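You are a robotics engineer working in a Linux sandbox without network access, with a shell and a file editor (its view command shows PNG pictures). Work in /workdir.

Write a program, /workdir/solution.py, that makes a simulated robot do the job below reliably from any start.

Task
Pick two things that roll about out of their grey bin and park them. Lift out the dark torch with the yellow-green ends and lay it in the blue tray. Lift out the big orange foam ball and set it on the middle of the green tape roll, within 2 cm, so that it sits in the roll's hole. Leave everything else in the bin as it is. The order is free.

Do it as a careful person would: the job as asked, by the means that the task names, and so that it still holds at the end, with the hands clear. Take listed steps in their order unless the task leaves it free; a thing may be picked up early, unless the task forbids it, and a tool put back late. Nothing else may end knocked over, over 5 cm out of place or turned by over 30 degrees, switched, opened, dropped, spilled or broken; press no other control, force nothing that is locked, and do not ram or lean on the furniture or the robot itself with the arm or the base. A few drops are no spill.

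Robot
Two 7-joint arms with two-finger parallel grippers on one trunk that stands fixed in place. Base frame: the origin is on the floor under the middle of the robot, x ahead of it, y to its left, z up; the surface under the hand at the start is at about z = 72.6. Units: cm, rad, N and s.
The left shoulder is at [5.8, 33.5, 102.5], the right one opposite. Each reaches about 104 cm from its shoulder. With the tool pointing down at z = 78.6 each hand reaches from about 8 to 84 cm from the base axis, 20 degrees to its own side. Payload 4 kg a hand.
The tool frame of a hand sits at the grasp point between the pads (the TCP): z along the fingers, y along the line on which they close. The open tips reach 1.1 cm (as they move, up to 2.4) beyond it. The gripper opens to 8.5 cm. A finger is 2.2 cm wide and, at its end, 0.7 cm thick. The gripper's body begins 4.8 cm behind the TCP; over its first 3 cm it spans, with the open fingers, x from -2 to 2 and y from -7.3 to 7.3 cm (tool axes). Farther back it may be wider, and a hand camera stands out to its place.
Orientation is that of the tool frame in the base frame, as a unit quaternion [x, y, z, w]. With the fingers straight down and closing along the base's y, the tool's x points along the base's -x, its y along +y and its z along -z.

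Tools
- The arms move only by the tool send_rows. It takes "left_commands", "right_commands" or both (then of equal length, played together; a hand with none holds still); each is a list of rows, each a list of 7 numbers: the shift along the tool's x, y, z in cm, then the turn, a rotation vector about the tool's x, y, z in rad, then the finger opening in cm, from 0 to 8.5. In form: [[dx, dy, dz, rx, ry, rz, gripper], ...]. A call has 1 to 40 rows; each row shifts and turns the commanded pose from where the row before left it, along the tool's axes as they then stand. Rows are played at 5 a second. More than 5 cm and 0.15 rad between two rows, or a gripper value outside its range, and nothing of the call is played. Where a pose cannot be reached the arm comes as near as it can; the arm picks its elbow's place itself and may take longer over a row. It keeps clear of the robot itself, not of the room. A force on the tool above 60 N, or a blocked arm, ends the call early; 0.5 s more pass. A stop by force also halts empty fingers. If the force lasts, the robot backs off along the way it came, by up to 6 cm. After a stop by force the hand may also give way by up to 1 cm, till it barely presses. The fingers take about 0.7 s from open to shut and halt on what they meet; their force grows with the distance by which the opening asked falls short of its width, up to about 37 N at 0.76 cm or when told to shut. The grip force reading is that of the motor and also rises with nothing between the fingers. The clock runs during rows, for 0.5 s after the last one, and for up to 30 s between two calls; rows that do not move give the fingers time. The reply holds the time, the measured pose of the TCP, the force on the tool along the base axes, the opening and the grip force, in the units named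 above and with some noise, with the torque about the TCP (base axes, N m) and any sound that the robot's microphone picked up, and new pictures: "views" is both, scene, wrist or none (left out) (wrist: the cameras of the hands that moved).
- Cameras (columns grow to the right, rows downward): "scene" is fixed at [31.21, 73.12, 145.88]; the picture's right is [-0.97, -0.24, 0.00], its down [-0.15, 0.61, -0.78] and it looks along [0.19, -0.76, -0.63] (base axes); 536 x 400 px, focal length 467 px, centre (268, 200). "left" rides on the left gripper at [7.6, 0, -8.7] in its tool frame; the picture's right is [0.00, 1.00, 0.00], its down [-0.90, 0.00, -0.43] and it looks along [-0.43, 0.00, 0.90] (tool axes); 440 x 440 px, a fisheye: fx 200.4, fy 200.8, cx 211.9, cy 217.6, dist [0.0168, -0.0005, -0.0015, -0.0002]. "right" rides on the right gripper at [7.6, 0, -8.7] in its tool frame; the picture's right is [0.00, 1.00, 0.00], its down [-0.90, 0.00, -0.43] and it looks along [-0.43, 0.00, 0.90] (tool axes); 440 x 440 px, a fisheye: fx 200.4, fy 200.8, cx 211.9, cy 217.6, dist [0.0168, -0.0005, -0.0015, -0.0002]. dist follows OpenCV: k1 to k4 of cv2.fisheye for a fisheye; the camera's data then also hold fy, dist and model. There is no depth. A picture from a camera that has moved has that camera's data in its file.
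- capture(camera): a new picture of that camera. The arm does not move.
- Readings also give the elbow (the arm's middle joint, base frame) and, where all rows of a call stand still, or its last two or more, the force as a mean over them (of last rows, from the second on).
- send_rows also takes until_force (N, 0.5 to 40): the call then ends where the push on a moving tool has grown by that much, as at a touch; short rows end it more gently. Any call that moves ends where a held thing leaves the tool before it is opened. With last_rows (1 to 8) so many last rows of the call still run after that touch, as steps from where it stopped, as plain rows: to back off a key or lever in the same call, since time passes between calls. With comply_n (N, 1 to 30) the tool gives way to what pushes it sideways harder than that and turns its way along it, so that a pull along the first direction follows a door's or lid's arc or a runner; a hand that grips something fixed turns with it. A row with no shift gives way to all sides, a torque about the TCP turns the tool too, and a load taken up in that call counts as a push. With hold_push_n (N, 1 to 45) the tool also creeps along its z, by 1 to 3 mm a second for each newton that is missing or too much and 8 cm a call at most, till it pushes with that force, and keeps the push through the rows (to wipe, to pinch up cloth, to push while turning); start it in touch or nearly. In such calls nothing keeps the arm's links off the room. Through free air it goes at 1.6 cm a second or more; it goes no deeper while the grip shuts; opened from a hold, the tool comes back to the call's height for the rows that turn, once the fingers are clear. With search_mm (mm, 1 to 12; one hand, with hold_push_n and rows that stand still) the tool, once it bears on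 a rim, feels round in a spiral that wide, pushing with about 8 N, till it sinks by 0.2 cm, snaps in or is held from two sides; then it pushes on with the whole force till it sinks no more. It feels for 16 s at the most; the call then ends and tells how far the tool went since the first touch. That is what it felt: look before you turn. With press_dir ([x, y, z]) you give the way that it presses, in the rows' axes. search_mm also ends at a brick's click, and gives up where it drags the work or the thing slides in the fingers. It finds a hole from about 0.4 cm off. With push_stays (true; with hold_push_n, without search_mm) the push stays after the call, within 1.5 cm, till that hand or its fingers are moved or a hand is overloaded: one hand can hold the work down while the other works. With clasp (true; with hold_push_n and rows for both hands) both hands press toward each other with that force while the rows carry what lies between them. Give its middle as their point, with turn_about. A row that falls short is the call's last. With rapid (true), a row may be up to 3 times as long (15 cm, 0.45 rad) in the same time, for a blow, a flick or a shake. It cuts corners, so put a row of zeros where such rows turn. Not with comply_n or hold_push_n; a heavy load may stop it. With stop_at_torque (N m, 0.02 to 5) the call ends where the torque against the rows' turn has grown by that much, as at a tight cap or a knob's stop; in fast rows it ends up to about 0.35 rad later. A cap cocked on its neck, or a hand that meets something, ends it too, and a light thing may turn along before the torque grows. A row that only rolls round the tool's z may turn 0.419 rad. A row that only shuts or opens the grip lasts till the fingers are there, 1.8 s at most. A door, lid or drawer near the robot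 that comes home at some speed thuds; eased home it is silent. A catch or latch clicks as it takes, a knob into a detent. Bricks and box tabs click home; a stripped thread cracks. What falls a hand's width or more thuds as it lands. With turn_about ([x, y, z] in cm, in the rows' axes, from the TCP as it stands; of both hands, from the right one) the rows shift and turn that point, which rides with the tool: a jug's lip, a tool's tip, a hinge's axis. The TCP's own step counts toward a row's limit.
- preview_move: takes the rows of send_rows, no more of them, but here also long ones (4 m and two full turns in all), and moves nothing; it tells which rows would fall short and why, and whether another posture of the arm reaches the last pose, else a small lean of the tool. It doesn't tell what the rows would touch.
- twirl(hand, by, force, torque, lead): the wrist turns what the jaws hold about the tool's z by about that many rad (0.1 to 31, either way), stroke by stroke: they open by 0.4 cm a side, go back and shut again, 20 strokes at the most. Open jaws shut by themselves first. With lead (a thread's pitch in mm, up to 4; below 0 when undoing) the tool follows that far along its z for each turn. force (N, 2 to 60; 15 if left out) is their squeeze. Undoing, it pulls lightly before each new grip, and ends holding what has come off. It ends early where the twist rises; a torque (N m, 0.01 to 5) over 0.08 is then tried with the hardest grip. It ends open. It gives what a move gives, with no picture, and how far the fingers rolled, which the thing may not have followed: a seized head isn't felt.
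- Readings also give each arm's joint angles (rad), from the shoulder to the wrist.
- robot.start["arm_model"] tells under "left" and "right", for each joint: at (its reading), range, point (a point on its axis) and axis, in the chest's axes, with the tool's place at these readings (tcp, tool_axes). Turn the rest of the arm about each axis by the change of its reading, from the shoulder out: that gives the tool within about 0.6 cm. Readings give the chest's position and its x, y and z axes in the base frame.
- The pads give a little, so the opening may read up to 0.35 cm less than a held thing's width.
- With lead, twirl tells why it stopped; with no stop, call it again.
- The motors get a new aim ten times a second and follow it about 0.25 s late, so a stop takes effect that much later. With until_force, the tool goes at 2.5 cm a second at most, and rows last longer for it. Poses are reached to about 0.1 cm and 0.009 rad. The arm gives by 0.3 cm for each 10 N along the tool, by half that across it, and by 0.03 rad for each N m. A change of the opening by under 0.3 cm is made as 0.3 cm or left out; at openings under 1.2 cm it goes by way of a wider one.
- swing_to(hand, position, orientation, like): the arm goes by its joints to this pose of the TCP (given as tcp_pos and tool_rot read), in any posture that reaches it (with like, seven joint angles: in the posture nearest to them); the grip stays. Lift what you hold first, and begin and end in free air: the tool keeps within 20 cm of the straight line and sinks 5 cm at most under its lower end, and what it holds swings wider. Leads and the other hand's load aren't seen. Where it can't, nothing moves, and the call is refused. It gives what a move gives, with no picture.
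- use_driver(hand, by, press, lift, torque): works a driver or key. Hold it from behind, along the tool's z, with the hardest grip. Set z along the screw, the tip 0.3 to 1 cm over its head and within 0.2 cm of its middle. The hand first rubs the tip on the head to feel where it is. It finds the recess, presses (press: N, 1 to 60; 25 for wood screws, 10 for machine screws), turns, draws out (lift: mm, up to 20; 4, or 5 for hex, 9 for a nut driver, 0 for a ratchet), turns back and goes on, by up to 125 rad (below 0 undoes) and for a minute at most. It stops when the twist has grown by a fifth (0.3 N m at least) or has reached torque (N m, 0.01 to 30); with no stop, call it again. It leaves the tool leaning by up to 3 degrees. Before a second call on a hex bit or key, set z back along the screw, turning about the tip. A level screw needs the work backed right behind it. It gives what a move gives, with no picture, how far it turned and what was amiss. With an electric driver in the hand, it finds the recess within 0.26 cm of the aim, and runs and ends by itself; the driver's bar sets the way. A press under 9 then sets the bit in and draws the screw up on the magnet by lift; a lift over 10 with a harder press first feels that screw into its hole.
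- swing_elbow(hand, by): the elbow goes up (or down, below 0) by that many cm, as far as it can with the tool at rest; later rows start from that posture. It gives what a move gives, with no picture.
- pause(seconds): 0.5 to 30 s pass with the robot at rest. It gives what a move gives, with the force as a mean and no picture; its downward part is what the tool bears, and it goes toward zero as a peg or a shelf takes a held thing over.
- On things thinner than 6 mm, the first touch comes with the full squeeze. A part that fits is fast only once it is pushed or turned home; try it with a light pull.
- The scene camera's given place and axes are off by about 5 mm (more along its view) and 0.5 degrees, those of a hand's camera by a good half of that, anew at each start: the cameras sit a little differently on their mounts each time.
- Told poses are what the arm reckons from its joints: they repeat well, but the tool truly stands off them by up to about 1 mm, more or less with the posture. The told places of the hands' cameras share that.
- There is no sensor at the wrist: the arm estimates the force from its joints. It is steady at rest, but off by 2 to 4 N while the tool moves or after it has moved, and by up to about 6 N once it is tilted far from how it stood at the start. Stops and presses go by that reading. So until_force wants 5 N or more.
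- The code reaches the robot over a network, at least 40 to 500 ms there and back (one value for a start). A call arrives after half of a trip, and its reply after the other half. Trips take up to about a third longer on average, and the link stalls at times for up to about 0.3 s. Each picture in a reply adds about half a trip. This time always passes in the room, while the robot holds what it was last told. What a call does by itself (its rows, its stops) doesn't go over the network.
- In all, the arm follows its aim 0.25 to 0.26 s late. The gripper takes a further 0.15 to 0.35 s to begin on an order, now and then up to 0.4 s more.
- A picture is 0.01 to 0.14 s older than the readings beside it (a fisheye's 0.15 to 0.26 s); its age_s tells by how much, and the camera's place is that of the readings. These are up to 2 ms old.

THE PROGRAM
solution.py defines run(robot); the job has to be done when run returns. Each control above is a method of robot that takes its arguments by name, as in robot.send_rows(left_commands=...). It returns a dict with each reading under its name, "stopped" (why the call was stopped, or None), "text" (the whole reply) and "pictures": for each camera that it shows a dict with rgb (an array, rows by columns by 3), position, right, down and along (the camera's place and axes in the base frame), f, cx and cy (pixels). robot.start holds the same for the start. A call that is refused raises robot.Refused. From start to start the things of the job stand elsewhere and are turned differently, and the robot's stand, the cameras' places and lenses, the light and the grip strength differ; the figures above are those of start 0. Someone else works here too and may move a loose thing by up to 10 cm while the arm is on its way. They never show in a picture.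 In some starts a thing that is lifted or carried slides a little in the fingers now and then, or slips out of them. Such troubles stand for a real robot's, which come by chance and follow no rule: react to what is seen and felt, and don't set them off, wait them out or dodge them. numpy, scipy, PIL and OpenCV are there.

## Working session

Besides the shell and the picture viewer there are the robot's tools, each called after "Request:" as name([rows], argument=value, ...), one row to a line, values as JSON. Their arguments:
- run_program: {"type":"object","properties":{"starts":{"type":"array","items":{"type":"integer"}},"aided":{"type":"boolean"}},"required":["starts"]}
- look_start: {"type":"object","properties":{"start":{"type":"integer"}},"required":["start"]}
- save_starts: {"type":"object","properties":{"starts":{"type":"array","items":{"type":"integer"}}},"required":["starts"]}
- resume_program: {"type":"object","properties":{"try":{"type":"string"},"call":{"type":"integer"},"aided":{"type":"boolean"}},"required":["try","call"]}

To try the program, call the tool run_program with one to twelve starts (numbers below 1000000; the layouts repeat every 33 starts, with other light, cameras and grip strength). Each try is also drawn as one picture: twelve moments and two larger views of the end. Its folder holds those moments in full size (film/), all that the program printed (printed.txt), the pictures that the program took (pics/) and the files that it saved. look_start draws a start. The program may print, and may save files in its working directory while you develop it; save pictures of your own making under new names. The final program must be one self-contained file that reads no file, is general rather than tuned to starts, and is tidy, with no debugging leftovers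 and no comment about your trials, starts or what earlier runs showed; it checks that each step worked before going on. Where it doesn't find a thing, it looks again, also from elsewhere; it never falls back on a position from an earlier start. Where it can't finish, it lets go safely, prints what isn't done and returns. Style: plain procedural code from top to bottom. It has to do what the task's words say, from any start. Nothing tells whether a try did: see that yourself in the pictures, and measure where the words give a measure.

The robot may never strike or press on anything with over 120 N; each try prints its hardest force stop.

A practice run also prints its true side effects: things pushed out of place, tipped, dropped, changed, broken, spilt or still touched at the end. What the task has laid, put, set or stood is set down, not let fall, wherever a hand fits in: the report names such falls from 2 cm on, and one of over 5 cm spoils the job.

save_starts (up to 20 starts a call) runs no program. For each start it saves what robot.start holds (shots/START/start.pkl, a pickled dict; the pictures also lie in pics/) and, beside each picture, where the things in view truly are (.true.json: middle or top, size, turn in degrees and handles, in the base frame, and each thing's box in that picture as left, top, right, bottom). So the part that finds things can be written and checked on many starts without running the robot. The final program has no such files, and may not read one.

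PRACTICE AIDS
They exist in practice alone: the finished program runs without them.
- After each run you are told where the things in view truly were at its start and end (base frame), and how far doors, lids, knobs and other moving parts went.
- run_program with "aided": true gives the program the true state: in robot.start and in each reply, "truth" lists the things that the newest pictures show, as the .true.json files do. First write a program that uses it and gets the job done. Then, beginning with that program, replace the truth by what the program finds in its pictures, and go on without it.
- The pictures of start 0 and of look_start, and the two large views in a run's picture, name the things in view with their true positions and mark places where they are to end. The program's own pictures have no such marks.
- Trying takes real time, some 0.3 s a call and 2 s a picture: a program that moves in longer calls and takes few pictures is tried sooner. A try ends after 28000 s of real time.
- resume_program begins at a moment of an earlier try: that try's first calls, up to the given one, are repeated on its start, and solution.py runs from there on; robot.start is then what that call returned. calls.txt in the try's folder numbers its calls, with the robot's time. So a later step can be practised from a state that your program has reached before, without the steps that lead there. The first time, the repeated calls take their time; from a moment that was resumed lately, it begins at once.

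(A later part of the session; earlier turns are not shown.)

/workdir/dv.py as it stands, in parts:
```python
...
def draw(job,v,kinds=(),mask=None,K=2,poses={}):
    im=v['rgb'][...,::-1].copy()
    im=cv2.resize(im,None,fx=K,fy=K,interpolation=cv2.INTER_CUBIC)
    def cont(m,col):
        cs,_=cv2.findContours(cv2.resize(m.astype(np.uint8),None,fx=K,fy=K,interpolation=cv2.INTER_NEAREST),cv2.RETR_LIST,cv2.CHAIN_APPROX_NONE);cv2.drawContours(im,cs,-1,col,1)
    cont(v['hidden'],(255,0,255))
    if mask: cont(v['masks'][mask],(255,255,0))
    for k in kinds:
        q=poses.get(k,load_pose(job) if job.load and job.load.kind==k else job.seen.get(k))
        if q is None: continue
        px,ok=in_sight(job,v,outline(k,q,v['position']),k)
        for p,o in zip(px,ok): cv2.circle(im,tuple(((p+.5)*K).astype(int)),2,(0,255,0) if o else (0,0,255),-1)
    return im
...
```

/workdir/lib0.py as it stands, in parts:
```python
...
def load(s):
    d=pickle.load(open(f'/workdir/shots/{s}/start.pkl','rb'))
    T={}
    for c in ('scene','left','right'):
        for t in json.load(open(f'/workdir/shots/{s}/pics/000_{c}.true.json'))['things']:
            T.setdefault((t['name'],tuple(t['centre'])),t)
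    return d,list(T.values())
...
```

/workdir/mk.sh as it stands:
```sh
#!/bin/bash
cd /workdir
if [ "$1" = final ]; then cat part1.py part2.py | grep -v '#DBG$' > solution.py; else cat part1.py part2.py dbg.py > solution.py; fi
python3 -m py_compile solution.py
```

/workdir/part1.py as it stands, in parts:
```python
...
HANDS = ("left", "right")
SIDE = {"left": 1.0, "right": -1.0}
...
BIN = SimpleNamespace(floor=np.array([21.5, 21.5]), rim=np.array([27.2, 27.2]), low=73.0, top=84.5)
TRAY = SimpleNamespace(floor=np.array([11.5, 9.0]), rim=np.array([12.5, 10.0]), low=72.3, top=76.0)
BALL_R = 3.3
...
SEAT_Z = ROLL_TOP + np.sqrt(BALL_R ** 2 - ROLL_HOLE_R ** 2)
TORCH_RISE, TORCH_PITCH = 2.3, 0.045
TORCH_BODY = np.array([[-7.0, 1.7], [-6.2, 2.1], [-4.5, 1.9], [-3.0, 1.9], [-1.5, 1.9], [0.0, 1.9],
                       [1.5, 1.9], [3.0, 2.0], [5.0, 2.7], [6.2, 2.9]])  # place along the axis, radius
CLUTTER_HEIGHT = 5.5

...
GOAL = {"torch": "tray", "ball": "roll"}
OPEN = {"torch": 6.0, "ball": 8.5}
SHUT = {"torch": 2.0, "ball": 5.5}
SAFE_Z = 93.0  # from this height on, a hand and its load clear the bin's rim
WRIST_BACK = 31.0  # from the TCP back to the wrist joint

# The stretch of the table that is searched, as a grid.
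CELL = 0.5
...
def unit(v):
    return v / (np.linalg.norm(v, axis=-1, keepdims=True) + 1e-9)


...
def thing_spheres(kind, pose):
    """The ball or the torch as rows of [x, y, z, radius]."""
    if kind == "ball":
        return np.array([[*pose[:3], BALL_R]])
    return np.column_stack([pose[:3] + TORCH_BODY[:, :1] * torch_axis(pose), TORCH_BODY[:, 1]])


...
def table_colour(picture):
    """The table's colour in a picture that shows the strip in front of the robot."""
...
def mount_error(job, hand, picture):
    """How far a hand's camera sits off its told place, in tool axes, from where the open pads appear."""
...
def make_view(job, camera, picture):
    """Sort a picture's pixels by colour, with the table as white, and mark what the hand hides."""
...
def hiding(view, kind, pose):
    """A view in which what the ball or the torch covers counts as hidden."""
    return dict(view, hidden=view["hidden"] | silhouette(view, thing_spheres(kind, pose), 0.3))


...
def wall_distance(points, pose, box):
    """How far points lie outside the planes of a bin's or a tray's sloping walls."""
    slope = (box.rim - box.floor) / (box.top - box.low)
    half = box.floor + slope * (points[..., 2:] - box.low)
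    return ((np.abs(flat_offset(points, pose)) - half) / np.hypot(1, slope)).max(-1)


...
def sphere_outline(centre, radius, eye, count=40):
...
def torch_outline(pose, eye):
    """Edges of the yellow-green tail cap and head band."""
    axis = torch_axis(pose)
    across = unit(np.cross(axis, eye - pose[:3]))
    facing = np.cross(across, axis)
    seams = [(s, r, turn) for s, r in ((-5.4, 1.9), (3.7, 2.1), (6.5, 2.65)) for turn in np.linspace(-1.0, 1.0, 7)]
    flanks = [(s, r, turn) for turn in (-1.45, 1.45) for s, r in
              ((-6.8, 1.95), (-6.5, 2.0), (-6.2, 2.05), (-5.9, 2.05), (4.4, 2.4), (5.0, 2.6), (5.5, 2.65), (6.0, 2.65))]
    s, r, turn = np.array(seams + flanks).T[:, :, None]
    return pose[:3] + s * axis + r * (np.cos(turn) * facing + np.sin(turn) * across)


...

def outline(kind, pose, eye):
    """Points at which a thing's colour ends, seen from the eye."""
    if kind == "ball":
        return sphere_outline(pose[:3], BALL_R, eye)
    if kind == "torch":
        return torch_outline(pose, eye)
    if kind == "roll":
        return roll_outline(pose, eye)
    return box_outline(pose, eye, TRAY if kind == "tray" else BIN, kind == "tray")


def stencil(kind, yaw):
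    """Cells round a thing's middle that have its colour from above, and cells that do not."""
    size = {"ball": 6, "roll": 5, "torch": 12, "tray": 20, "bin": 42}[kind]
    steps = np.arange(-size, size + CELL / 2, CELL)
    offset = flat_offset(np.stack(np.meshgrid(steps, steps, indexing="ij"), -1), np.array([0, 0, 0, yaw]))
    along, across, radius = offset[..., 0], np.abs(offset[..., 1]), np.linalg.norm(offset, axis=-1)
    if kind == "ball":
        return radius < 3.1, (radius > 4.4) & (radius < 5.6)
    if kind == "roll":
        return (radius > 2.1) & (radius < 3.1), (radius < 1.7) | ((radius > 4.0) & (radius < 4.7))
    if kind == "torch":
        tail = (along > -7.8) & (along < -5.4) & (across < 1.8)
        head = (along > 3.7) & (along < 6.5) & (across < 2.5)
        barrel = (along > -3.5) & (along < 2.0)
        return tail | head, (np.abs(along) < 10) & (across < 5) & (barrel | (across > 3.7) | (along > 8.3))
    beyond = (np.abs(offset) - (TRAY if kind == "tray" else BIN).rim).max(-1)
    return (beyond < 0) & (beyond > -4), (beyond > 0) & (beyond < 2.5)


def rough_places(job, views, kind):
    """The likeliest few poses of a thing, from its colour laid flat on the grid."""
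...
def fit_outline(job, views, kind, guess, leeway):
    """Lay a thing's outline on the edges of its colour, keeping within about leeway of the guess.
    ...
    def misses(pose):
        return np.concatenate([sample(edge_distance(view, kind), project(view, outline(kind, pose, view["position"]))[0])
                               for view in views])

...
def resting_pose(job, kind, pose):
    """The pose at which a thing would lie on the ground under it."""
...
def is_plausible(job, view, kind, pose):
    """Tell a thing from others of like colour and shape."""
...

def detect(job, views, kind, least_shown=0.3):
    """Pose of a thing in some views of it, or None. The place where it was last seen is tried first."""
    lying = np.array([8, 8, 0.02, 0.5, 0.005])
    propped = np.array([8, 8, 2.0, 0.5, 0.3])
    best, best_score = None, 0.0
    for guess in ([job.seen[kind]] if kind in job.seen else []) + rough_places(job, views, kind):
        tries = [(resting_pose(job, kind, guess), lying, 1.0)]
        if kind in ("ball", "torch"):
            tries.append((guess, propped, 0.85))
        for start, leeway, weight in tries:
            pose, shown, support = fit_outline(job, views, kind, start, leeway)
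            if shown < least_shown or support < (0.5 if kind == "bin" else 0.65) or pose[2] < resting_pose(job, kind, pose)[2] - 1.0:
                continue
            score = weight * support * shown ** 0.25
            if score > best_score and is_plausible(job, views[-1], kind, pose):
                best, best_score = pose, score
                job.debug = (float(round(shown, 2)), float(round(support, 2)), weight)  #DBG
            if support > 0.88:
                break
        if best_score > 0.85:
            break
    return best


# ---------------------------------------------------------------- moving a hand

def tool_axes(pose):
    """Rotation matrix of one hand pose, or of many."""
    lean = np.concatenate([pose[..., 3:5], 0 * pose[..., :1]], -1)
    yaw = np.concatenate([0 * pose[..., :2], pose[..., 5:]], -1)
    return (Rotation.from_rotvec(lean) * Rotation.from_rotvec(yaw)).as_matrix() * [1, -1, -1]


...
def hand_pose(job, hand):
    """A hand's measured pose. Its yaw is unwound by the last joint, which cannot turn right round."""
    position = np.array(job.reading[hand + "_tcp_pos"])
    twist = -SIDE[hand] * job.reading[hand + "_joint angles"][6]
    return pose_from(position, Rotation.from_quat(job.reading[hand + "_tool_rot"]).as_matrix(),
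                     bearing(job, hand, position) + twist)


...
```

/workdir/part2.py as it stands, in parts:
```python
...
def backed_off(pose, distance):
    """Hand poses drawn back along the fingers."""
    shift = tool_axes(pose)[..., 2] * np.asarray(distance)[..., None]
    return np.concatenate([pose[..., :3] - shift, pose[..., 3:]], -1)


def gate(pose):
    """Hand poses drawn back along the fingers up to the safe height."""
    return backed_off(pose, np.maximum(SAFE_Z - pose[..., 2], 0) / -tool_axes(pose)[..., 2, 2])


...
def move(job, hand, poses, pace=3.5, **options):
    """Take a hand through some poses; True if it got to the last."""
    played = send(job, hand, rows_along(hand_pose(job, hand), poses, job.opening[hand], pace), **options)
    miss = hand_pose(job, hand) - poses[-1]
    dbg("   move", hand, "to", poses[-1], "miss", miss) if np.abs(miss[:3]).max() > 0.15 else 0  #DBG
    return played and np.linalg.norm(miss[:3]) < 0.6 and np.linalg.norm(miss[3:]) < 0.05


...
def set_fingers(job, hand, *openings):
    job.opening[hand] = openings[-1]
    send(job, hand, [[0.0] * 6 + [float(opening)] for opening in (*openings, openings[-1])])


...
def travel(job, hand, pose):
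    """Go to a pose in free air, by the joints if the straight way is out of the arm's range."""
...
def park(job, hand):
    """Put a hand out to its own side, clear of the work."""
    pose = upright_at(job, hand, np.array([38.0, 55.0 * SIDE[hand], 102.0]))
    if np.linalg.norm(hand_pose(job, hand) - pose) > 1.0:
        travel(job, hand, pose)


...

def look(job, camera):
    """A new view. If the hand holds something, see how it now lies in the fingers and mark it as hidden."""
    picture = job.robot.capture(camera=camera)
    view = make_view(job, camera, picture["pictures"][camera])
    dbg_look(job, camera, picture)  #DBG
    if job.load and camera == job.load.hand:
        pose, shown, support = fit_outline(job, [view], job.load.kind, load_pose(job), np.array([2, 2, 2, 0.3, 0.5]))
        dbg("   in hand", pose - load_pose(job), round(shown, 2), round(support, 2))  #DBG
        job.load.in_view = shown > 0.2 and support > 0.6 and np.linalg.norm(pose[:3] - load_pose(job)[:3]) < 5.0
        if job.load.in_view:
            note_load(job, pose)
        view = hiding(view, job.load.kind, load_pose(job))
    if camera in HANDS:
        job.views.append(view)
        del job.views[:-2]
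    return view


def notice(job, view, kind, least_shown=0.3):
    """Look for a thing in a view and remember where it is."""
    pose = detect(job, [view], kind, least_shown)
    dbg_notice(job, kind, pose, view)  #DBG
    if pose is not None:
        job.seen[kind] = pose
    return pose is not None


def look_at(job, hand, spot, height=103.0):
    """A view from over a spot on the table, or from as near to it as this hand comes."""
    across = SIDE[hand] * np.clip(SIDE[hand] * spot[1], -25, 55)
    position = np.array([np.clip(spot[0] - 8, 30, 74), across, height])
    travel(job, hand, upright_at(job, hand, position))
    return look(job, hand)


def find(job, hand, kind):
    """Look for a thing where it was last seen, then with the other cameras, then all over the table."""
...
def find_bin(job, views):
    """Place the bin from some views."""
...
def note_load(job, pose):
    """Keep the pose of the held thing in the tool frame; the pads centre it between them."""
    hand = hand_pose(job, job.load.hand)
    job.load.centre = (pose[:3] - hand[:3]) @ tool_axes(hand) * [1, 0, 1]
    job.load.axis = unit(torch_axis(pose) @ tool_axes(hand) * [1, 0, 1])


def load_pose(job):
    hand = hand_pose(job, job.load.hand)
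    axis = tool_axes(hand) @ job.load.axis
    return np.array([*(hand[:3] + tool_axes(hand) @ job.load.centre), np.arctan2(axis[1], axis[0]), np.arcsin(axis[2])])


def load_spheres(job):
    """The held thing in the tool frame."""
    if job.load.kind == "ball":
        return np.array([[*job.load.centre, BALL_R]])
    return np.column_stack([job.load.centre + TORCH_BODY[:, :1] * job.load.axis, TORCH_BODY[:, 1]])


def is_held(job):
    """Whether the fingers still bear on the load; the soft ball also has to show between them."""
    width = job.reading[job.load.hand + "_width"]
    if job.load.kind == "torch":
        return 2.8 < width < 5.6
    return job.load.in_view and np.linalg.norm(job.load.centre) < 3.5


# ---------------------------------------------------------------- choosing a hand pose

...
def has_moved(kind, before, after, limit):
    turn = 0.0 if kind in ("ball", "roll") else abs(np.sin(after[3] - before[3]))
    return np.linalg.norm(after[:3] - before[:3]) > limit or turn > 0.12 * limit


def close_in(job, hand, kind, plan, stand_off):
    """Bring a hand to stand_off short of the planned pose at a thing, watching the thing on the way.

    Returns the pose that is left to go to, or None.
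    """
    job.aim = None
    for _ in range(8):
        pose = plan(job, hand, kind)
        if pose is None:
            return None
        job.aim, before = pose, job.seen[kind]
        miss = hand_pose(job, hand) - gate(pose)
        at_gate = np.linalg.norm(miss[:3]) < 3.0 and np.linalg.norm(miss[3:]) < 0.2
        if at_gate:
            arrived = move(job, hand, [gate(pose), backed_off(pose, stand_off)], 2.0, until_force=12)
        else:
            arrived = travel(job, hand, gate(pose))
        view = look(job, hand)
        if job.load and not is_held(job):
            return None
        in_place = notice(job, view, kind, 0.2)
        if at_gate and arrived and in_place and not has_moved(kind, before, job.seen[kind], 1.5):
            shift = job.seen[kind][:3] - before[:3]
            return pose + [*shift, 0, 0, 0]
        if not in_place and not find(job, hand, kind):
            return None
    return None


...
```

```bash
cd /workdir && cp part1.py part1_v1.py && cp part2.py part2_v1.py && python3 - <<'EOF'
import re
p=open('part1.py').read()
def rep(a,b,cnt=1):
    global p
    assert a in p, a
    p=p.replace(a,b) if cnt==0 else p.replace(a,b,cnt)
rep('TORCH_RISE, TORCH_PITCH = 2.3, 0.045','TORCH_RISE, TORCH_PITCH = 2.3, 0.04')
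rep('''    across = unit(np.cross(axis, eye - pose[:3]))
    facing = np.cross(across, axis)
    seams = [(s, r, turn) for s, r in ((-5.4, 1.9), (3.7, 2.1), (6.5, 2.65)) for turn in np.linspace(-1.0, 1.0, 7)]
    flanks = [(s, r, turn) for turn in (-1.45, 1.45) for s, r in
              ((-6.8, 1.95), (-6.5, 2.0), (-6.2, 2.05), (-5.9, 2.05), (4.4, 2.4), (5.0, 2.6), (5.5, 2.65), (6.0, 2.65))]
''','''    across = np.cross(axis, eye - pose[:3])
    distance, across = max(np.linalg.norm(across), 3.0), unit(across)
    facing = np.cross(across, axis)
    seams = [(s, r, turn) for s, r in TORCH_SEAMS for turn in np.linspace(-1.0, 1.0, 7)]
    flanks = [(s, r, side * np.arccos(r / distance)) for s, r in TORCH_FLANKS for side in (-1, 1)]
''')
rep('''TORCH_BODY = np.array([[-7.0, 1.7], [-6.2, 2.1], [-4.5, 1.9], [-3.0, 1.9], [-1.5, 1.9], [0.0, 1.9],
                       [1.5, 1.9], [3.0, 2.0], [5.0, 2.7], [6.2, 2.9]])  # place along the axis, radius
''','''# The torch as pairs of a place along its axis and a radius: its bulk, and the edges of its yellow-green parts.
TORCH_BODY = np.array([[-7.0, 1.7], [-6.0, 2.1], [-4.5, 1.9], [-3.0, 1.9], [-1.5, 1.9], [0.0, 1.9],
                       [1.5, 1.9], [3.0, 2.0], [5.0, 2.7], [6.2, 2.9]])
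TORCH_SEAMS = [(-5.0, 1.92), (3.58, 1.98), (6.3, 2.68)]
TORCH_FLANKS = [(-6.6, 2.05), (-6.3, 2.05), (-6.0, 2.05), (-5.7, 2.05), (4.3, 2.38), (4.9, 2.6), (5.5, 2.62), (6.0, 2.62)]
''')
rep('''        tail = (along > -7.8) & (along < -5.4) & (across < 1.8)
        head = (along > 3.7) & (along < 6.5) & (across < 2.5)''','''        tail = (along > -7.6) & (along < -5.1) & (across < 1.8)
        head = (along > 3.6) & (along < 6.4) & (across < 2.5)''')
rep('''def outline(kind, pose, eye):
    """Points at which a thing's colour ends, seen from the eye."""
    if kind == "ball":
        return sphere_outline(pose[:3], BALL_R, eye)
''','''def outline(kind, pose, view):
    """Points at which a thing's colour ends in a view. A gripped ball is squashed to the view's "ball axes"."""
    eye = view["position"]
    if kind == "ball":
        axes = view.get("ball axes", BALL_R * np.eye(3))
        return pose[:3] + sphere_outline(np.zeros(3), 1.0, np.linalg.solve(axes, eye - pose[:3])) @ axes.T
''')
rep('outline(kind, pose, view["position"])','outline(kind, pose, view)',0)
a=p.index('def detect('); b=p.index('# ---------------------------------------------------------------- moving a hand')
p=p[:a]+'''def detect(job, views, kind, least_shown=0.3):
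    """Pose of a thing in some views of it, or None. The place where it was last seen is tried first.

    A thing is taken to lie on the ground; only if that fits badly may the ball or the torch lie on something else.
    """
    best, best_score = None, 0.0
    for guess in ([job.seen[kind]] if kind in job.seen else []) + rough_places(job, views, kind):
        tries = [(resting_pose(job, kind, guess), LYING, 1.0)] + [(guess, PROPPED, 0.85)] * (kind in GOAL)
        for start, leeway, weight in tries:
            pose, shown, support = fit_outline(job, views, kind, start, leeway)
            sunk = pose[2] < resting_pose(job, kind, pose)[2] - 0.3
            if sunk or shown < least_shown or support < (0.5 if kind == "bin" else 0.65):
                continue
            score = weight * support * shown ** 0.25
            if score > best_score and is_plausible(job, views[-1], kind, pose):
                best, best_score = pose, score
                job.debug = (float(round(shown, 2)), float(round(support, 2)), weight)  #DBG
            if support > 0.8:
                break
        if best_score > 0.8:
            break
    return best


'''+p[b:]
rep('''# The stretch of the table''','''# How far a fit may stray from its guess, for each part of a pose.
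LYING = np.array([8, 8, 0.02, 0.5, 0.005])
PROPPED = np.array([8, 8, 2.0, 0.5, 0.3])
HELD = np.array([2, 2, 2, 0.3, 0.5])

# The stretch of the table''')
rep('SAFE_Z = 93.0','STAND_OFF = {"torch": 5.5, "ball": 5.5, "tray": 6.5, "roll": 4.5}  # from here the last look is taken\nSAFE_Z = 93.0')
open('part1.py','w').write(p)

p=open('part2.py').read()
a=p.index('def look(job'); b=p.index('def notice(')
p=p[:a]+'''def look(job, camera):
    """A new view. What the camera's hand holds is measured in it, and then counts as hiding what lies behind."""
    picture = job.robot.capture(camera=camera)
    view = make_view(job, camera, picture["pictures"][camera])
    dbg_look(job, camera, picture)  #DBG
    if job.load and camera == job.load.hand:
        measure_load(job, view)
        view = hiding(view, job.load.kind, load_pose(job))
    if camera in HANDS:
        job.views = job.views[-1:] + [view]
    return view


'''+p[b:]
a=p.index('def is_held('); b=p.index('# ---------------------------------------------------------------- choosing a hand pose')
p=p[:a]+'''def measure_load(job, view):
    """See how the load now lies in the fingers."""
    hand, expected = job.load.hand, load_pose(job)
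    half_width = min(job.reading[hand + "_width"] / 2 + 0.05, BALL_R)
    squashed = dict(view, **{"ball axes": tool_axes(hand_pose(job, hand)) * [BALL_R, half_width, BALL_R]})
    pose, shown, support = fit_outline(job, [squashed], job.load.kind, expected, HELD)
    dbg("   in hand", pose - expected, round(shown, 2), round(support, 2), "pose", pose, dbg_truth(job, job.load.kind))  #DBG
    if shown > 0.2 and support > 0.6 and np.linalg.norm(pose[:3] - expected[:3]) < 5.0:
        note_load(job, pose)


def is_held(job):
    """Whether the load keeps the fingers apart."""
    hand, kind = job.load.hand, job.load.kind
    width, force = job.reading[hand + "_width"], job.reading[hand + "_finger_force"]
    return 2.8 < width < 5.6 if kind == "torch" else force > 1.0


'''+p[b:]
a=p.index('def close_in(')
p=p[:a]+'''def close_in(job, hand, kind, plan):
    """Bring a hand to just short of its planned pose at a thing, watching the thing and the load on the way.

    Returns the pose that is left to go to, or None.
    """
    job.aim = None
    for _ in range(10):
        pose = job.aim = plan(job, hand, kind)
        if pose is None:
            return None
        before, grip = job.seen[kind], load_spheres(job) if job.load else np.zeros((1, 4))
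        miss = hand_pose(job, hand) - gate(pose)
        at_gate = np.linalg.norm(miss[:3]) < 3.0 and np.linalg.norm(miss[3:]) < 0.2
        if at_gate:
            arrived = move(job, hand, [gate(pose), backed_off(pose, STAND_OFF[kind])], 2.0, until_force=12)
        else:
            arrived = travel(job, hand, gate(pose))
        if job.load and not is_held(job):
            return None
        in_place = notice(job, look(job, hand), kind, 0.2)
        slide = (load_spheres(job) if job.load else grip)[:, :3] - grip[:, :3]
        if at_gate and arrived and in_place and not has_moved(kind, before, job.seen[kind], 1.5) and np.abs(slide).max() < 0.8:
            return pose + [*(job.seen[kind][:3] - before[:3] - tool_axes(pose) @ slide.mean(0)), 0, 0, 0]
        if not in_place and not find(job, hand, kind):
            return None
    return None


def pick(job, hand, kind):
    """Grasp a thing and lift it to the safe height; True if it is then in the hand."""
    set_fingers(job, hand, OPEN[kind])
    pose = close_in(job, hand, kind, plan_grasp)
    if pose is None:
        job.failed[hand] += 1
        return False
    expected = job.seen[kind]
    if not move(job, hand, [backed_off(pose, STAND_OFF[kind]), pose], 1.0, until_force=10):
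        print(f"The hand met something on its way down to the {kind}.")
        return False
    if not notice(job, look(job, hand), kind, 0.2) or has_moved(kind, expected, job.seen[kind], 1.3):
        print(f"The {kind} is no longer between the fingers.")
        return False
    set_fingers(job, hand, OPEN[kind] - 1.0, OPEN[kind] - 1.7, SHUT[kind])
    job.load = SimpleNamespace(hand=hand, kind=kind, taken_at=pose)
    note_load(job, job.seen[kind])
    inside = wall_distance(expected[:3], job.seen["bin"], BIN) < 0
    clear = pose + [0, 0, 4.5, 0, 0, 0] if inside else backed_off(pose, 4.5)
    for way, pace in (([clear], 1.0), ([gate(pose)], 2.5)):
        if is_held(job):
            look(job, hand)
            move(job, hand, way, pace)
    if is_held(job):
        look(job, hand)
    return is_held(job)


def lower(job, hand, pose, overshoot):
    """Lower the load slowly to a hand pose, and on by the overshoot unless it touches first."""
    way = [backed_off(pose, 4.0), backed_off(pose, 0.8), pose - [0, 0, overshoot, 0, 0, 0]]
    move(job, hand, way, 0.4, until_force=6)


def set_down(job, hand, kind):
    """Carry the load to its goal, lower it and let go; True if that was done."""
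    goal = GOAL[kind]
    for _ in range(4):
        pose = close_in(job, hand, goal, plan_release)
        if pose is None:
            job.failed[hand] += is_held(job)
            return False
        expected = job.seen[goal]
        lower(job, hand, pose, 0.8 if kind == "torch" else 0.15)
        dbg("   touch at", hand_pose(job, hand)[2] - pose[2])  #DBG
        if not is_held(job):
            return False
        if not (notice(job, look(job, hand), goal, 0.15) and has_moved(goal, expected, job.seen[goal], 1.5)):
            job.seen[goal] = expected
        if is_at_goal(job, kind, load_pose(job), 0.9):
            release(job, hand)
            return True
        move(job, hand, [gate(hand_pose(job, hand))], 2.0)
    return False


def release(job, hand):
    """Open the fingers slowly and draw the hand back."""
    kind, width = job.load.kind, job.reading[hand + "_width"]
    job.seen[kind], job.load = load_pose(job), None
    set_fingers(job, hand, *np.linspace(min(width + 0.4, OPEN[kind]), OPEN[kind], 4).tolist())
    here = hand_pose(job, hand)
    move(job, hand, [backed_off(here, 5.0)], 1.2)
    move(job, hand, [gate(here)])


def free_hand(job, hand):
    """Put a load that cannot be parked back where it was taken, and forget one that has slipped out."""
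    if is_held(job):
        pose = job.load.taken_at
        travel(job, hand, gate(pose))
        move(job, hand, [backed_off(pose, 4.5)], 2.0, until_force=8)
        lower(job, hand, pose, 0.2)
    if is_held(job):
        release(job, hand)
        return
    print(f"The {job.load.kind} is not in the fingers.")
    job.seen[job.load.kind], job.load = load_pose(job), None
    move(job, hand, [gate(hand_pose(job, hand))])


def is_at_goal(job, kind, pose, leeway):
    """Whether a pose of the ball is on the roll's hole, or one of the torch on the tray's floor."""
    target = job.seen[GOAL[kind]]
    if kind == "ball":
        return np.linalg.norm(pose[:2] - target[:2]) < leeway and pose[2] < SEAT_Z + leeway
    inside = wall_distance(thing_spheres(kind, pose)[:, :3], target, TRAY) < -1.0
    return inside.all() and pose[2] < TRAY.low + TORCH_RISE + leeway


def is_parked(job, hand, kind):
    """Look whether a thing rests at its goal."""
    goal = GOAL[kind]
    for ahead, aside in ((4, 17), (4, -17), (0, 0)) if kind == "ball" else ((2, 0), (4, 14), (4, -14)):
        view = look_at(job, hand, job.seen[goal][:2] + [ahead, aside * SIDE[hand]], SAFE_Z + 1)
        if notice(job, view, kind) and notice(job, hiding(view, kind, job.seen[kind]), goal, 0.15):
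            return is_at_goal(job, kind, job.seen[kind], 1.3)
    return False


def choose_hand(job, kind):
    """The hand nearest to a thing and its goal, unless it has failed to reach them; the other one makes way."""
    places = [job.seen.get(name, job.seen["bin"])[:3] for name in (kind, GOAL[kind])]
    hand, other = sorted(HANDS, key=lambda hand: np.linalg.norm(job.shoulder[hand] - places, axis=1).sum()
                         + 100 * (job.failed[hand] // 2))
    park(job, other)
    return hand


def do_step(job, kind):
    """Move one thing to its goal, starting afresh from wherever it lies if something goes wrong."""
    job.failed, missing = {hand: 0 for hand in HANDS}, 0
    for _ in range(8):
        hand = choose_hand(job, kind)
        if not ((GOAL[kind] in job.seen or find(job, hand, GOAL[kind])) and find(job, hand, kind)):
            job.failed[hand] += 2
            missing += 1
            if missing == 2:
                print(f"The {kind} or its {GOAL[kind]} is nowhere to be seen.")
                return False
            continue
        find_bin(job, job.first_views + job.views[-1:])
        if is_at_goal(job, kind, job.seen[kind], 1.3) or pick(job, hand, kind) and set_down(job, hand, kind):
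            if is_parked(job, hand, kind):
                return True
        dbg("attempt failed")  #DBG
        if job.load:
            free_hand(job, hand)
    return False


def survey(job):
    """Set up the cameras and place the bin and the things from the first pictures; False if there is no bin."""
    pictures = job.reading["pictures"]
    job.white = {camera: table_colour(picture) for camera, picture in pictures.items()}
    job.mount = {hand: mount_error(job, hand, pictures[hand]) for hand in HANDS}
    views = {camera: make_view(job, camera, picture) for camera, picture in pictures.items()}
    job.first_views = [views[hand] for hand in HANDS]
    dbg_look(job, None, job.reading)  #DBG
    if not find_bin(job, job.first_views):
        job.first_views = [look_at(job, hand, np.array([65.0, 22.0 * SIDE[hand]]), 110.0) for hand in HANDS]
        if not find_bin(job, job.first_views):
            return False
    for kind, cameras in (("tray", HANDS), ("torch", HANDS), ("roll", HANDS[::-1]), ("ball", HANDS[::-1])):
        any(notice(job, views[camera], kind) for camera in (*cameras, "scene"))
    return True


def run(robot):
    job = SimpleNamespace(robot=robot, reading=robot.start, seen={}, views=[], load=None, aim=None)
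    job.shoulder = {hand: np.array(robot.start["chest position"]) + [6.0, 33.0 * SIDE[hand], 0.0] for hand in HANDS}
    job.opening = {hand: 8.5 for hand in HANDS}
    if not survey(job):
        print("Not done: the grey bin was not found, so neither the torch nor the ball was moved.")
        return

    done = {kind: do_step(job, kind) for kind in GOAL}
    if done["torch"] and not is_parked(job, choose_hand(job, "torch"), "torch"):
        done["torch"] = do_step(job, "torch")

    for hand in HANDS:
        park(job, hand)
    for kind, goal in GOAL.items():
        print(f"Done: the {kind} rests at the {goal}." if done[kind] else f"Not done: the {kind} is not at the {goal}.")
'''
open('part2.py','w').write(p)
EOF
cat > dbg.py <<'EOF'


import pickle
np.set_printoptions(precision=2, suppress=True, linewidth=200)
NAMES = {"ball": "big foam ball", "torch": "torch", "roll": "insulating tape", "tray": "sorting tray"}
def dbg(*a):
    with open("log.txt", "a") as f:
        print(*a, file=f)
def dbg_reading(job, hand):
    r = job.reading
    extra = [l for l in r["text"].split("\n") if not l.startswith(("left_", "right_", "t:", "chest")) and "joints allow" not in l]
    dbg("t%.0f" % r["t"], hand[0], hand_pose(job, hand), "F", r[hand + "_force"], "w", r[hand + "_width"], r[hand + "_finger_force"], *extra)
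def dbg_look(job, camera, reply):
    job.count = getattr(job, "count", -1) + 1
    job.truth = {t["name"]: t for t in reply.get("truth", [])}
    keep = {k: v for k, v in vars(job).items() if k in ("seen", "white", "mount", "shoulder", "load", "opening", "truth")}
    keep["reading"] = {k: v for k, v in job.reading.items() if k not in ("pictures", "truth")}
    pickle.dump((keep, camera, reply["pictures"]), open("look%03d.pkl" % job.count, "wb"))
def dbg_truth(job, kind):
    t = job.truth.get(NAMES[kind])
    return "truth %s %s" % (t["centre"], t["yaw"]) if t else ""
def dbg_notice(job, kind, pose, view):
    dbg("   #%d" % job.count, view["camera"], kind, pose, job.debug if pose is not None else "", dbg_truth(job, kind))
EOF
sed -i "s/outline(k,q,v\['position'\])/outline(k,q,v)/" dv.py
./mk.sh && python3 tvis.py 0 1 2 3 4 5 6 7
```

```text
0 bin (array([  5.18, -16.71]), np.float64(0.0), (0.61, 0.79)) 0.43
   ball  |  -0.8   1.0 -0.0   0.0  0.35 1.00 1.0 0.1s  |  -0.7   0.0 -0.0   0.0  1.00 1.00 1.0 0.0s  |  -0.2   1.5  0.0   0.0  1.00 1.00 1.0 0.0s 
   torch |  -0.1   0.3 -0.0  -0.4  1.00 1.00 1.0 0.3s  |  -0.1   0.1 -0.0   0.3  0.86 1.00 1.0 0.3s  |   0.0   0.8 -0.0   0.0  0.89 1.00 1.0 0.3s 
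   roll  |  -0.1   0.7  1.0   0.0  1.00 0.89 1.0 0.0s  |  -0.2   0.0  1.0   0.0  1.00 1.00 1.0 0.0s  |   0.4   0.5  1.0   0.0  1.00 0.88 1.0 0.0s 
   tray  |  -0.2   0.4  2.0  -0.1  1.00 1.00 1.0 0.2s  |   0.0   0.5  2.0   0.4  0.64 1.00 1.0 0.2s  |   0.2   0.0  2.0   0.9  1.00 1.00 1.0 0.2s 
1 bin (array([  5.28, -16.86]), np.float64(-0.1), (0.65, 0.92)) 0.34
   ball  | -                                        |  -0.8  -0.1 -0.0   0.0  1.00 1.00 1.0 0.0s  |  -0.0   1.2  0.0   0.0  1.00 1.00 1.0 0.0s 
   torch |  -0.2   0.2 -0.0   0.5  1.00 1.00 1.0 0.3s  |  -0.1   0.0  0.0   0.2  1.00 0.95 1.0 0.3s  |  -0.1   2.2  0.0   0.2  1.00 0.92 1.0 0.3s 
   roll  |  -0.1   0.5  1.0   0.0  1.00 0.68 1.0 0.1s  |  -0.2  -0.0  1.0   0.0  1.00 1.00 1.0 0.0s  |  -0.4   1.2  1.0   0.0  1.00 0.96 1.0 0.0s 
   tray  |  -0.1   0.1  2.0   0.5  1.00 1.00 1.0 0.2s  |  -0.3   0.5  2.0   1.2  0.64 1.00 1.0 0.2s  |  -0.7   2.5  2.0   0.8  0.71 0.98 1.0 0.2s 
2 bin (array([  5.13, -17.21]), np.float64(-0.1), (0.38, 0.81)) 0.41
   ball  |  -0.7  -0.2 -0.0   0.0  1.00 1.00 1.0 0.0s  |  -0.7  -0.4 -0.0   0.0  1.00 1.00 1.0 0.1s  |   1.2   1.4 -0.0   0.0  1.00 1.00 1.0 0.0s 
   torch | -                                        |  -0.1  -0.4 -0.0   0.1  1.00 1.00 1.0 0.3s  |   1.6   1.2 -0.0   0.1  0.43 1.00 1.0 0.3s 
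   roll  | -                                        |  -0.2  -0.1  1.0   0.0  1.00 1.00 1.0 0.0s  | -                                       
   tray  |  -0.3  -0.5  2.0  -0.2  0.57 1.00 1.0 0.2s  |  -0.3   0.2  2.0   1.0  0.75 1.00 1.0 0.2s  |   2.1   1.0  2.0   3.4  0.71 0.82 1.0 0.3s 
3 bin (array([  5.37, -17.09]), np.float64(-0.0), (0.59, 0.98)) 0.32
   ball  | -                                        |  -0.1  -0.2 -0.0   0.0  1.00 1.00 1.0 0.0s  |  -0.4  -0.1  0.0   0.0  1.00 1.00 1.0 0.0s 
   torch |  -0.0  -0.3  0.0  -0.1  1.00 1.00 1.0 0.3s  |   0.4   0.0  0.0   0.1  1.00 1.00 1.0 0.3s  |  -0.6   0.9  0.0   0.4  1.00 0.86 1.0 0.3s 
   roll  |  -0.2   0.0  1.0   0.0  1.00 1.00 1.0 0.0s  |   0.1  -0.0  1.0   0.0  1.00 1.00 1.0 0.0s  |  -1.2  -0.1  1.0   0.0  1.00 1.00 1.0 0.0s 
   tray  |  -0.0  -0.1  2.0   0.2  1.00 1.00 1.0 0.2s  |  -0.2   0.3  2.0   0.6  0.41 1.00 1.0 0.2s  |   3.7   3.0  2.0  -2.5  0.61 0.79 1.0 0.3s 
4 bin (array([  5.32, -16.97]), np.float64(-0.0), (0.64, 0.94)) 0.36
   ball  | -                                        |  -0.6   0.1 -0.0   0.0  1.00 1.00 1.0 0.0s  |  -0.7  -1.0  0.0   0.0  1.00 1.00 1.0 0.0s 
   torch |  -0.0  -0.1  0.0   0.2  1.00 1.00 1.0 0.3s  |  -0.0   0.3  0.0   0.5  1.00 1.00 1.0 0.3s  |  -0.4  -0.6 -0.0  -0.2  1.00 0.84 1.0 0.3s 
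   roll  | -                                        |  -0.1   0.1  1.0   0.0  1.00 0.95 1.0 0.0s  |  -1.1  -0.7  1.0   0.0  1.00 0.82 1.0 0.0s 
   tray  |  -0.1  -0.1  2.0  -0.6  0.80 1.00 1.0 0.2s  |   1.6   3.4  2.0 -89.4  0.45 1.00 1.0 0.2s  |  -0.6  -0.1  2.0  -0.7  0.84 0.83 1.0 0.3s 
5 bin (array([  5.38, -17.08]), np.float64(-0.2), (0.55, 1.0)) 0.33
   ball  | -                                        |  -0.2  -0.1 -0.0   0.0  1.00 1.00 1.0 0.0s  |   0.6   0.3 -0.0   0.0  1.00 1.00 1.0 0.0s 
   torch |   0.2  -0.2  0.0   0.1  1.00 1.00 1.0 0.3s  |   0.4   0.3  0.0  -0.8  1.00 1.00 1.0 0.3s  |   1.0   0.8  0.0   0.1  1.00 0.89 1.0 0.3s 
   roll  |  -0.1  -0.2  1.0   0.0  1.00 1.00 1.0 0.0s  |  -0.2   0.1  1.0   0.0  1.00 1.00 1.0 0.0s  |  -0.2   0.6  1.0   0.0  1.00 1.00 1.0 0.0s 
   tray  |   0.0  -0.1  2.0  -0.4  1.00 1.00 1.0 0.2s  |  -0.4   0.9  2.0   0.1  0.39 1.00 1.0 0.3s  |   0.4   1.2  2.0   1.3  0.64 1.00 1.0 0.2s 
6 bin (array([  5.33, -17.02]), np.float64(0.5), (0.68, 0.91)) 0.34
   ball  |  -0.1  -0.2  0.0   0.0  0.62 1.00 1.0 0.0s  |  -0.2  -0.1 -0.0   0.0  0.75 1.00 1.0 0.0s  |  -0.1  -0.4 -0.0   0.0  1.00 1.00 1.0 0.0s 
   torch |   0.0  -0.1  0.0   0.5  1.00 1.00 1.0 0.3s  |   0.1  -0.0  0.0  -0.1  1.00 1.00 1.0 0.3s  |  -0.0  -0.4  0.0   0.8  1.00 1.00 1.0 0.3s 
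   roll  |  -0.3  -0.6  1.0   0.0  0.48 0.96 1.0 0.0s  |  -0.2  -0.1  1.0   0.0  1.00 1.00 1.0 0.0s  |  -0.2  -0.5  1.0   0.0  1.00 0.66 1.0 0.0s 
   tray  |  -0.2  -0.2  2.0   0.4  0.82 0.98 1.0 0.2s  |  -0.4   0.4  2.0   0.5  0.46 1.00 1.0 0.2s  |  -0.6  -0.5  2.0  -0.9  0.68 1.00 1.0 0.2s 
7 bin (array([  5.22, -17.1 ]), np.float64(-0.2), (0.53, 0.85)) 0.4
   ball  | -                                        |  -0.4  -0.2 -0.0   0.0  1.00 1.00 1.0 0.0s  |  -0.7  -0.0 -0.0   0.0  1.00 1.00 1.0 0.0s 
   torch |   0.0  -0.2  0.0   0.2  1.00 1.00 1.0 0.3s  |  -0.2  -0.2 -0.0   0.4  1.00 1.00 1.0 0.3s  |  -1.4   0.5  0.0   1.4  1.00 0.84 1.0 0.3s 
   roll  |  -0.0  -0.0  1.0   0.0  1.00 0.96 1.0 0.0s  |  -0.2  -0.1  1.0   0.0  1.00 1.00 1.0 0.0s  |  -1.2  -0.6  1.0   0.0  1.00 1.00 1.0 0.0s 
   tray  |   0.2  -0.1  2.0   0.4  0.84 1.00 1.0 0.2s  |  -0.4   0.2  2.0   1.3  0.59 0.94 1.0 0.2s  |  -2.2   0.2  2.0   2.5  0.55 0.94 1.0 0.2s 
```

Request:
run_program(starts=[0,1], aided=true)

```text
start 0: the program ran to its end; ended at 143 s after 79 calls; force stops 0; side effects: none; picture: runs/005_start0/film.png
truly, at the start (base frame, cm): torch middle [70.7, 18.0, 75.3], turned -4.0 degrees; sorting tray middle [34.3, 12.3, 74.0], turned -105.0 degrees; big foam ball middle [83.9, -18.1, 76.3], turned -6.0 degrees; insulating tape middle [42.6, -9.7, 72.9], turned -45.0 degrees; stacking cup middle [62.0, -13.0, 75.1], turned -90.0 degrees; long toy block middle [72.5, -14.5, 74.5], turned -75.0 degrees; sleeved eraser middle [66.5, -1.5, 73.6], turned -40.0 degrees; pill bottle lid middle [58.3, 9.5, 77.7], turned 110.0 degrees; toy block middle [58.4, 18.2, 74.5], turned -62.0 degrees; pill bottle middle [58.3, 9.5, 75.5], turned 110.0 degrees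; marker cap middle [78.9, -7.2, 73.9], turned 158.0 degrees; long toy block middle [58.0, -49.0, 73.5], turned -65.0 degrees; marker middle [80.9, -2.5, 73.7], turned 158.0 degrees
truly, at the end (base frame, cm): torch middle [34.0, 12.3, 74.7], turned -25.0 degrees; sorting tray middle [34.3, 12.3, 74.0], turned -105.0 degrees; big foam ball middle [42.6, -9.7, 76.7], turned -50.0 degrees; insulating tape middle [42.6, -9.7, 72.9], turned -45.0 degrees; clip box middle [55.5, -57.2, 73.3], turned -10.0 degrees; long toy block middle [58.0, -49.0, 73.5], turned -65.0 degrees; kitchen scale tare button middle [56.4, -77.0, 73.9], slid to -0.0 (shut 0.0, open 0.2); kitchen scale middle [65.0, -71.5, 72.9], turned -90.0 degrees
truly, parts that move: kitchen scale tare button slides from 0 (shut) to 2 (open) mm: -0 at the start, -0 to -0 on the way, -0 at the end; torch button slides from 0 (shut) to 2 (open) mm: -0 at the start, -0 to -0 on the way, -0 at the end; tape measure tab slides from 0 (shut) to 110 (open) mm: -0 at the start, -0 to -0 on the way, -0 at the end; peg jaw turns from 0 (shut) to 22 (open) degrees: -0 at the start, -0 to -0 on the way, -0 at the end
Done: the torch rests at the tray.
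Done: the ball rests at the roll.

start 1: the program ran to its end; ended at 258 s after 182 calls; force stops 0; side effects: none; picture: runs/005_start1/film.png
truly, at the start (base frame, cm): torch middle [70.7, 18.0, 75.3], turned -4.0 degrees; sorting tray middle [35.7, 25.4, 74.0], turned 179.0 degrees; big foam ball middle [91.8, -15.4, 76.3], turned 54.0 degrees; insulating tape middle [43.4, -30.5, 72.9], turned 76.0 degrees; pill bottle lid middle [58.3, 9.5, 77.7], turned 110.0 degrees; toy block middle [58.4, 18.2, 74.5], turned -62.0 degrees; stacking cup middle [62.0, -13.0, 75.1], turned -90.0 degrees; pill bottle middle [58.3, 9.5, 75.5], turned 110.0 degrees; long toy block middle [72.5, -14.5, 74.5], turned -75.0 degrees; sleeved eraser middle [66.5, -1.5, 73.6], turned -40.0 degrees; long toy block middle [58.0, -49.0, 73.5], turned -65.0 degrees
truly, at the end (base frame, cm): torch middle [35.5, 25.5, 74.7], turned -80.0 degrees; sorting tray middle [35.7, 25.4, 74.0], turned 179.0 degrees; big foam ball middle [43.4, -30.4, 76.7], turned 21.0 degrees; insulating tape middle [43.4, -30.4, 72.9], turned 76.0 degrees; clip box middle [55.5, -57.2, 73.3], turned -10.0 degrees; long toy block middle [58.0, -49.0, 73.5], turned -65.0 degrees; kitchen scale tare button middle [56.4, -77.0, 73.9], slid to -0.0 (shut 0.0, open 0.2); torch button middle [35.2, 23.3, 76.7], slid to -0.0 (shut 0.0, open 0.2); kitchen scale middle [65.0, -71.5, 72.9], turned -90.0 degrees
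truly, parts that move: kitchen scale tare button slides from 0 (shut) to 2 (open) mm: -0 at the start, -0 to -0 on the way, -0 at the end; torch button slides from 0 (shut) to 2 (open) mm: -0 at the start, -0 to -0 on the way, -0 at the end; tape measure tab slides from 0 (shut) to 110 (open) mm: -0 at the start, -0 to -0 on the way, -0 at the end; peg jaw turns from 0 (shut) to 22 (open) degrees: -0 at the start, -0 to -0 on the way, -0 at the end
The ball is not in the fingers.
The ball is not in the fingers.
The ball is not in the fingers.
The ball is not in the fingers.
The ball is not in the fingers.
Done: the torch rests at the tray.
Done: the ball rests at the roll.
```

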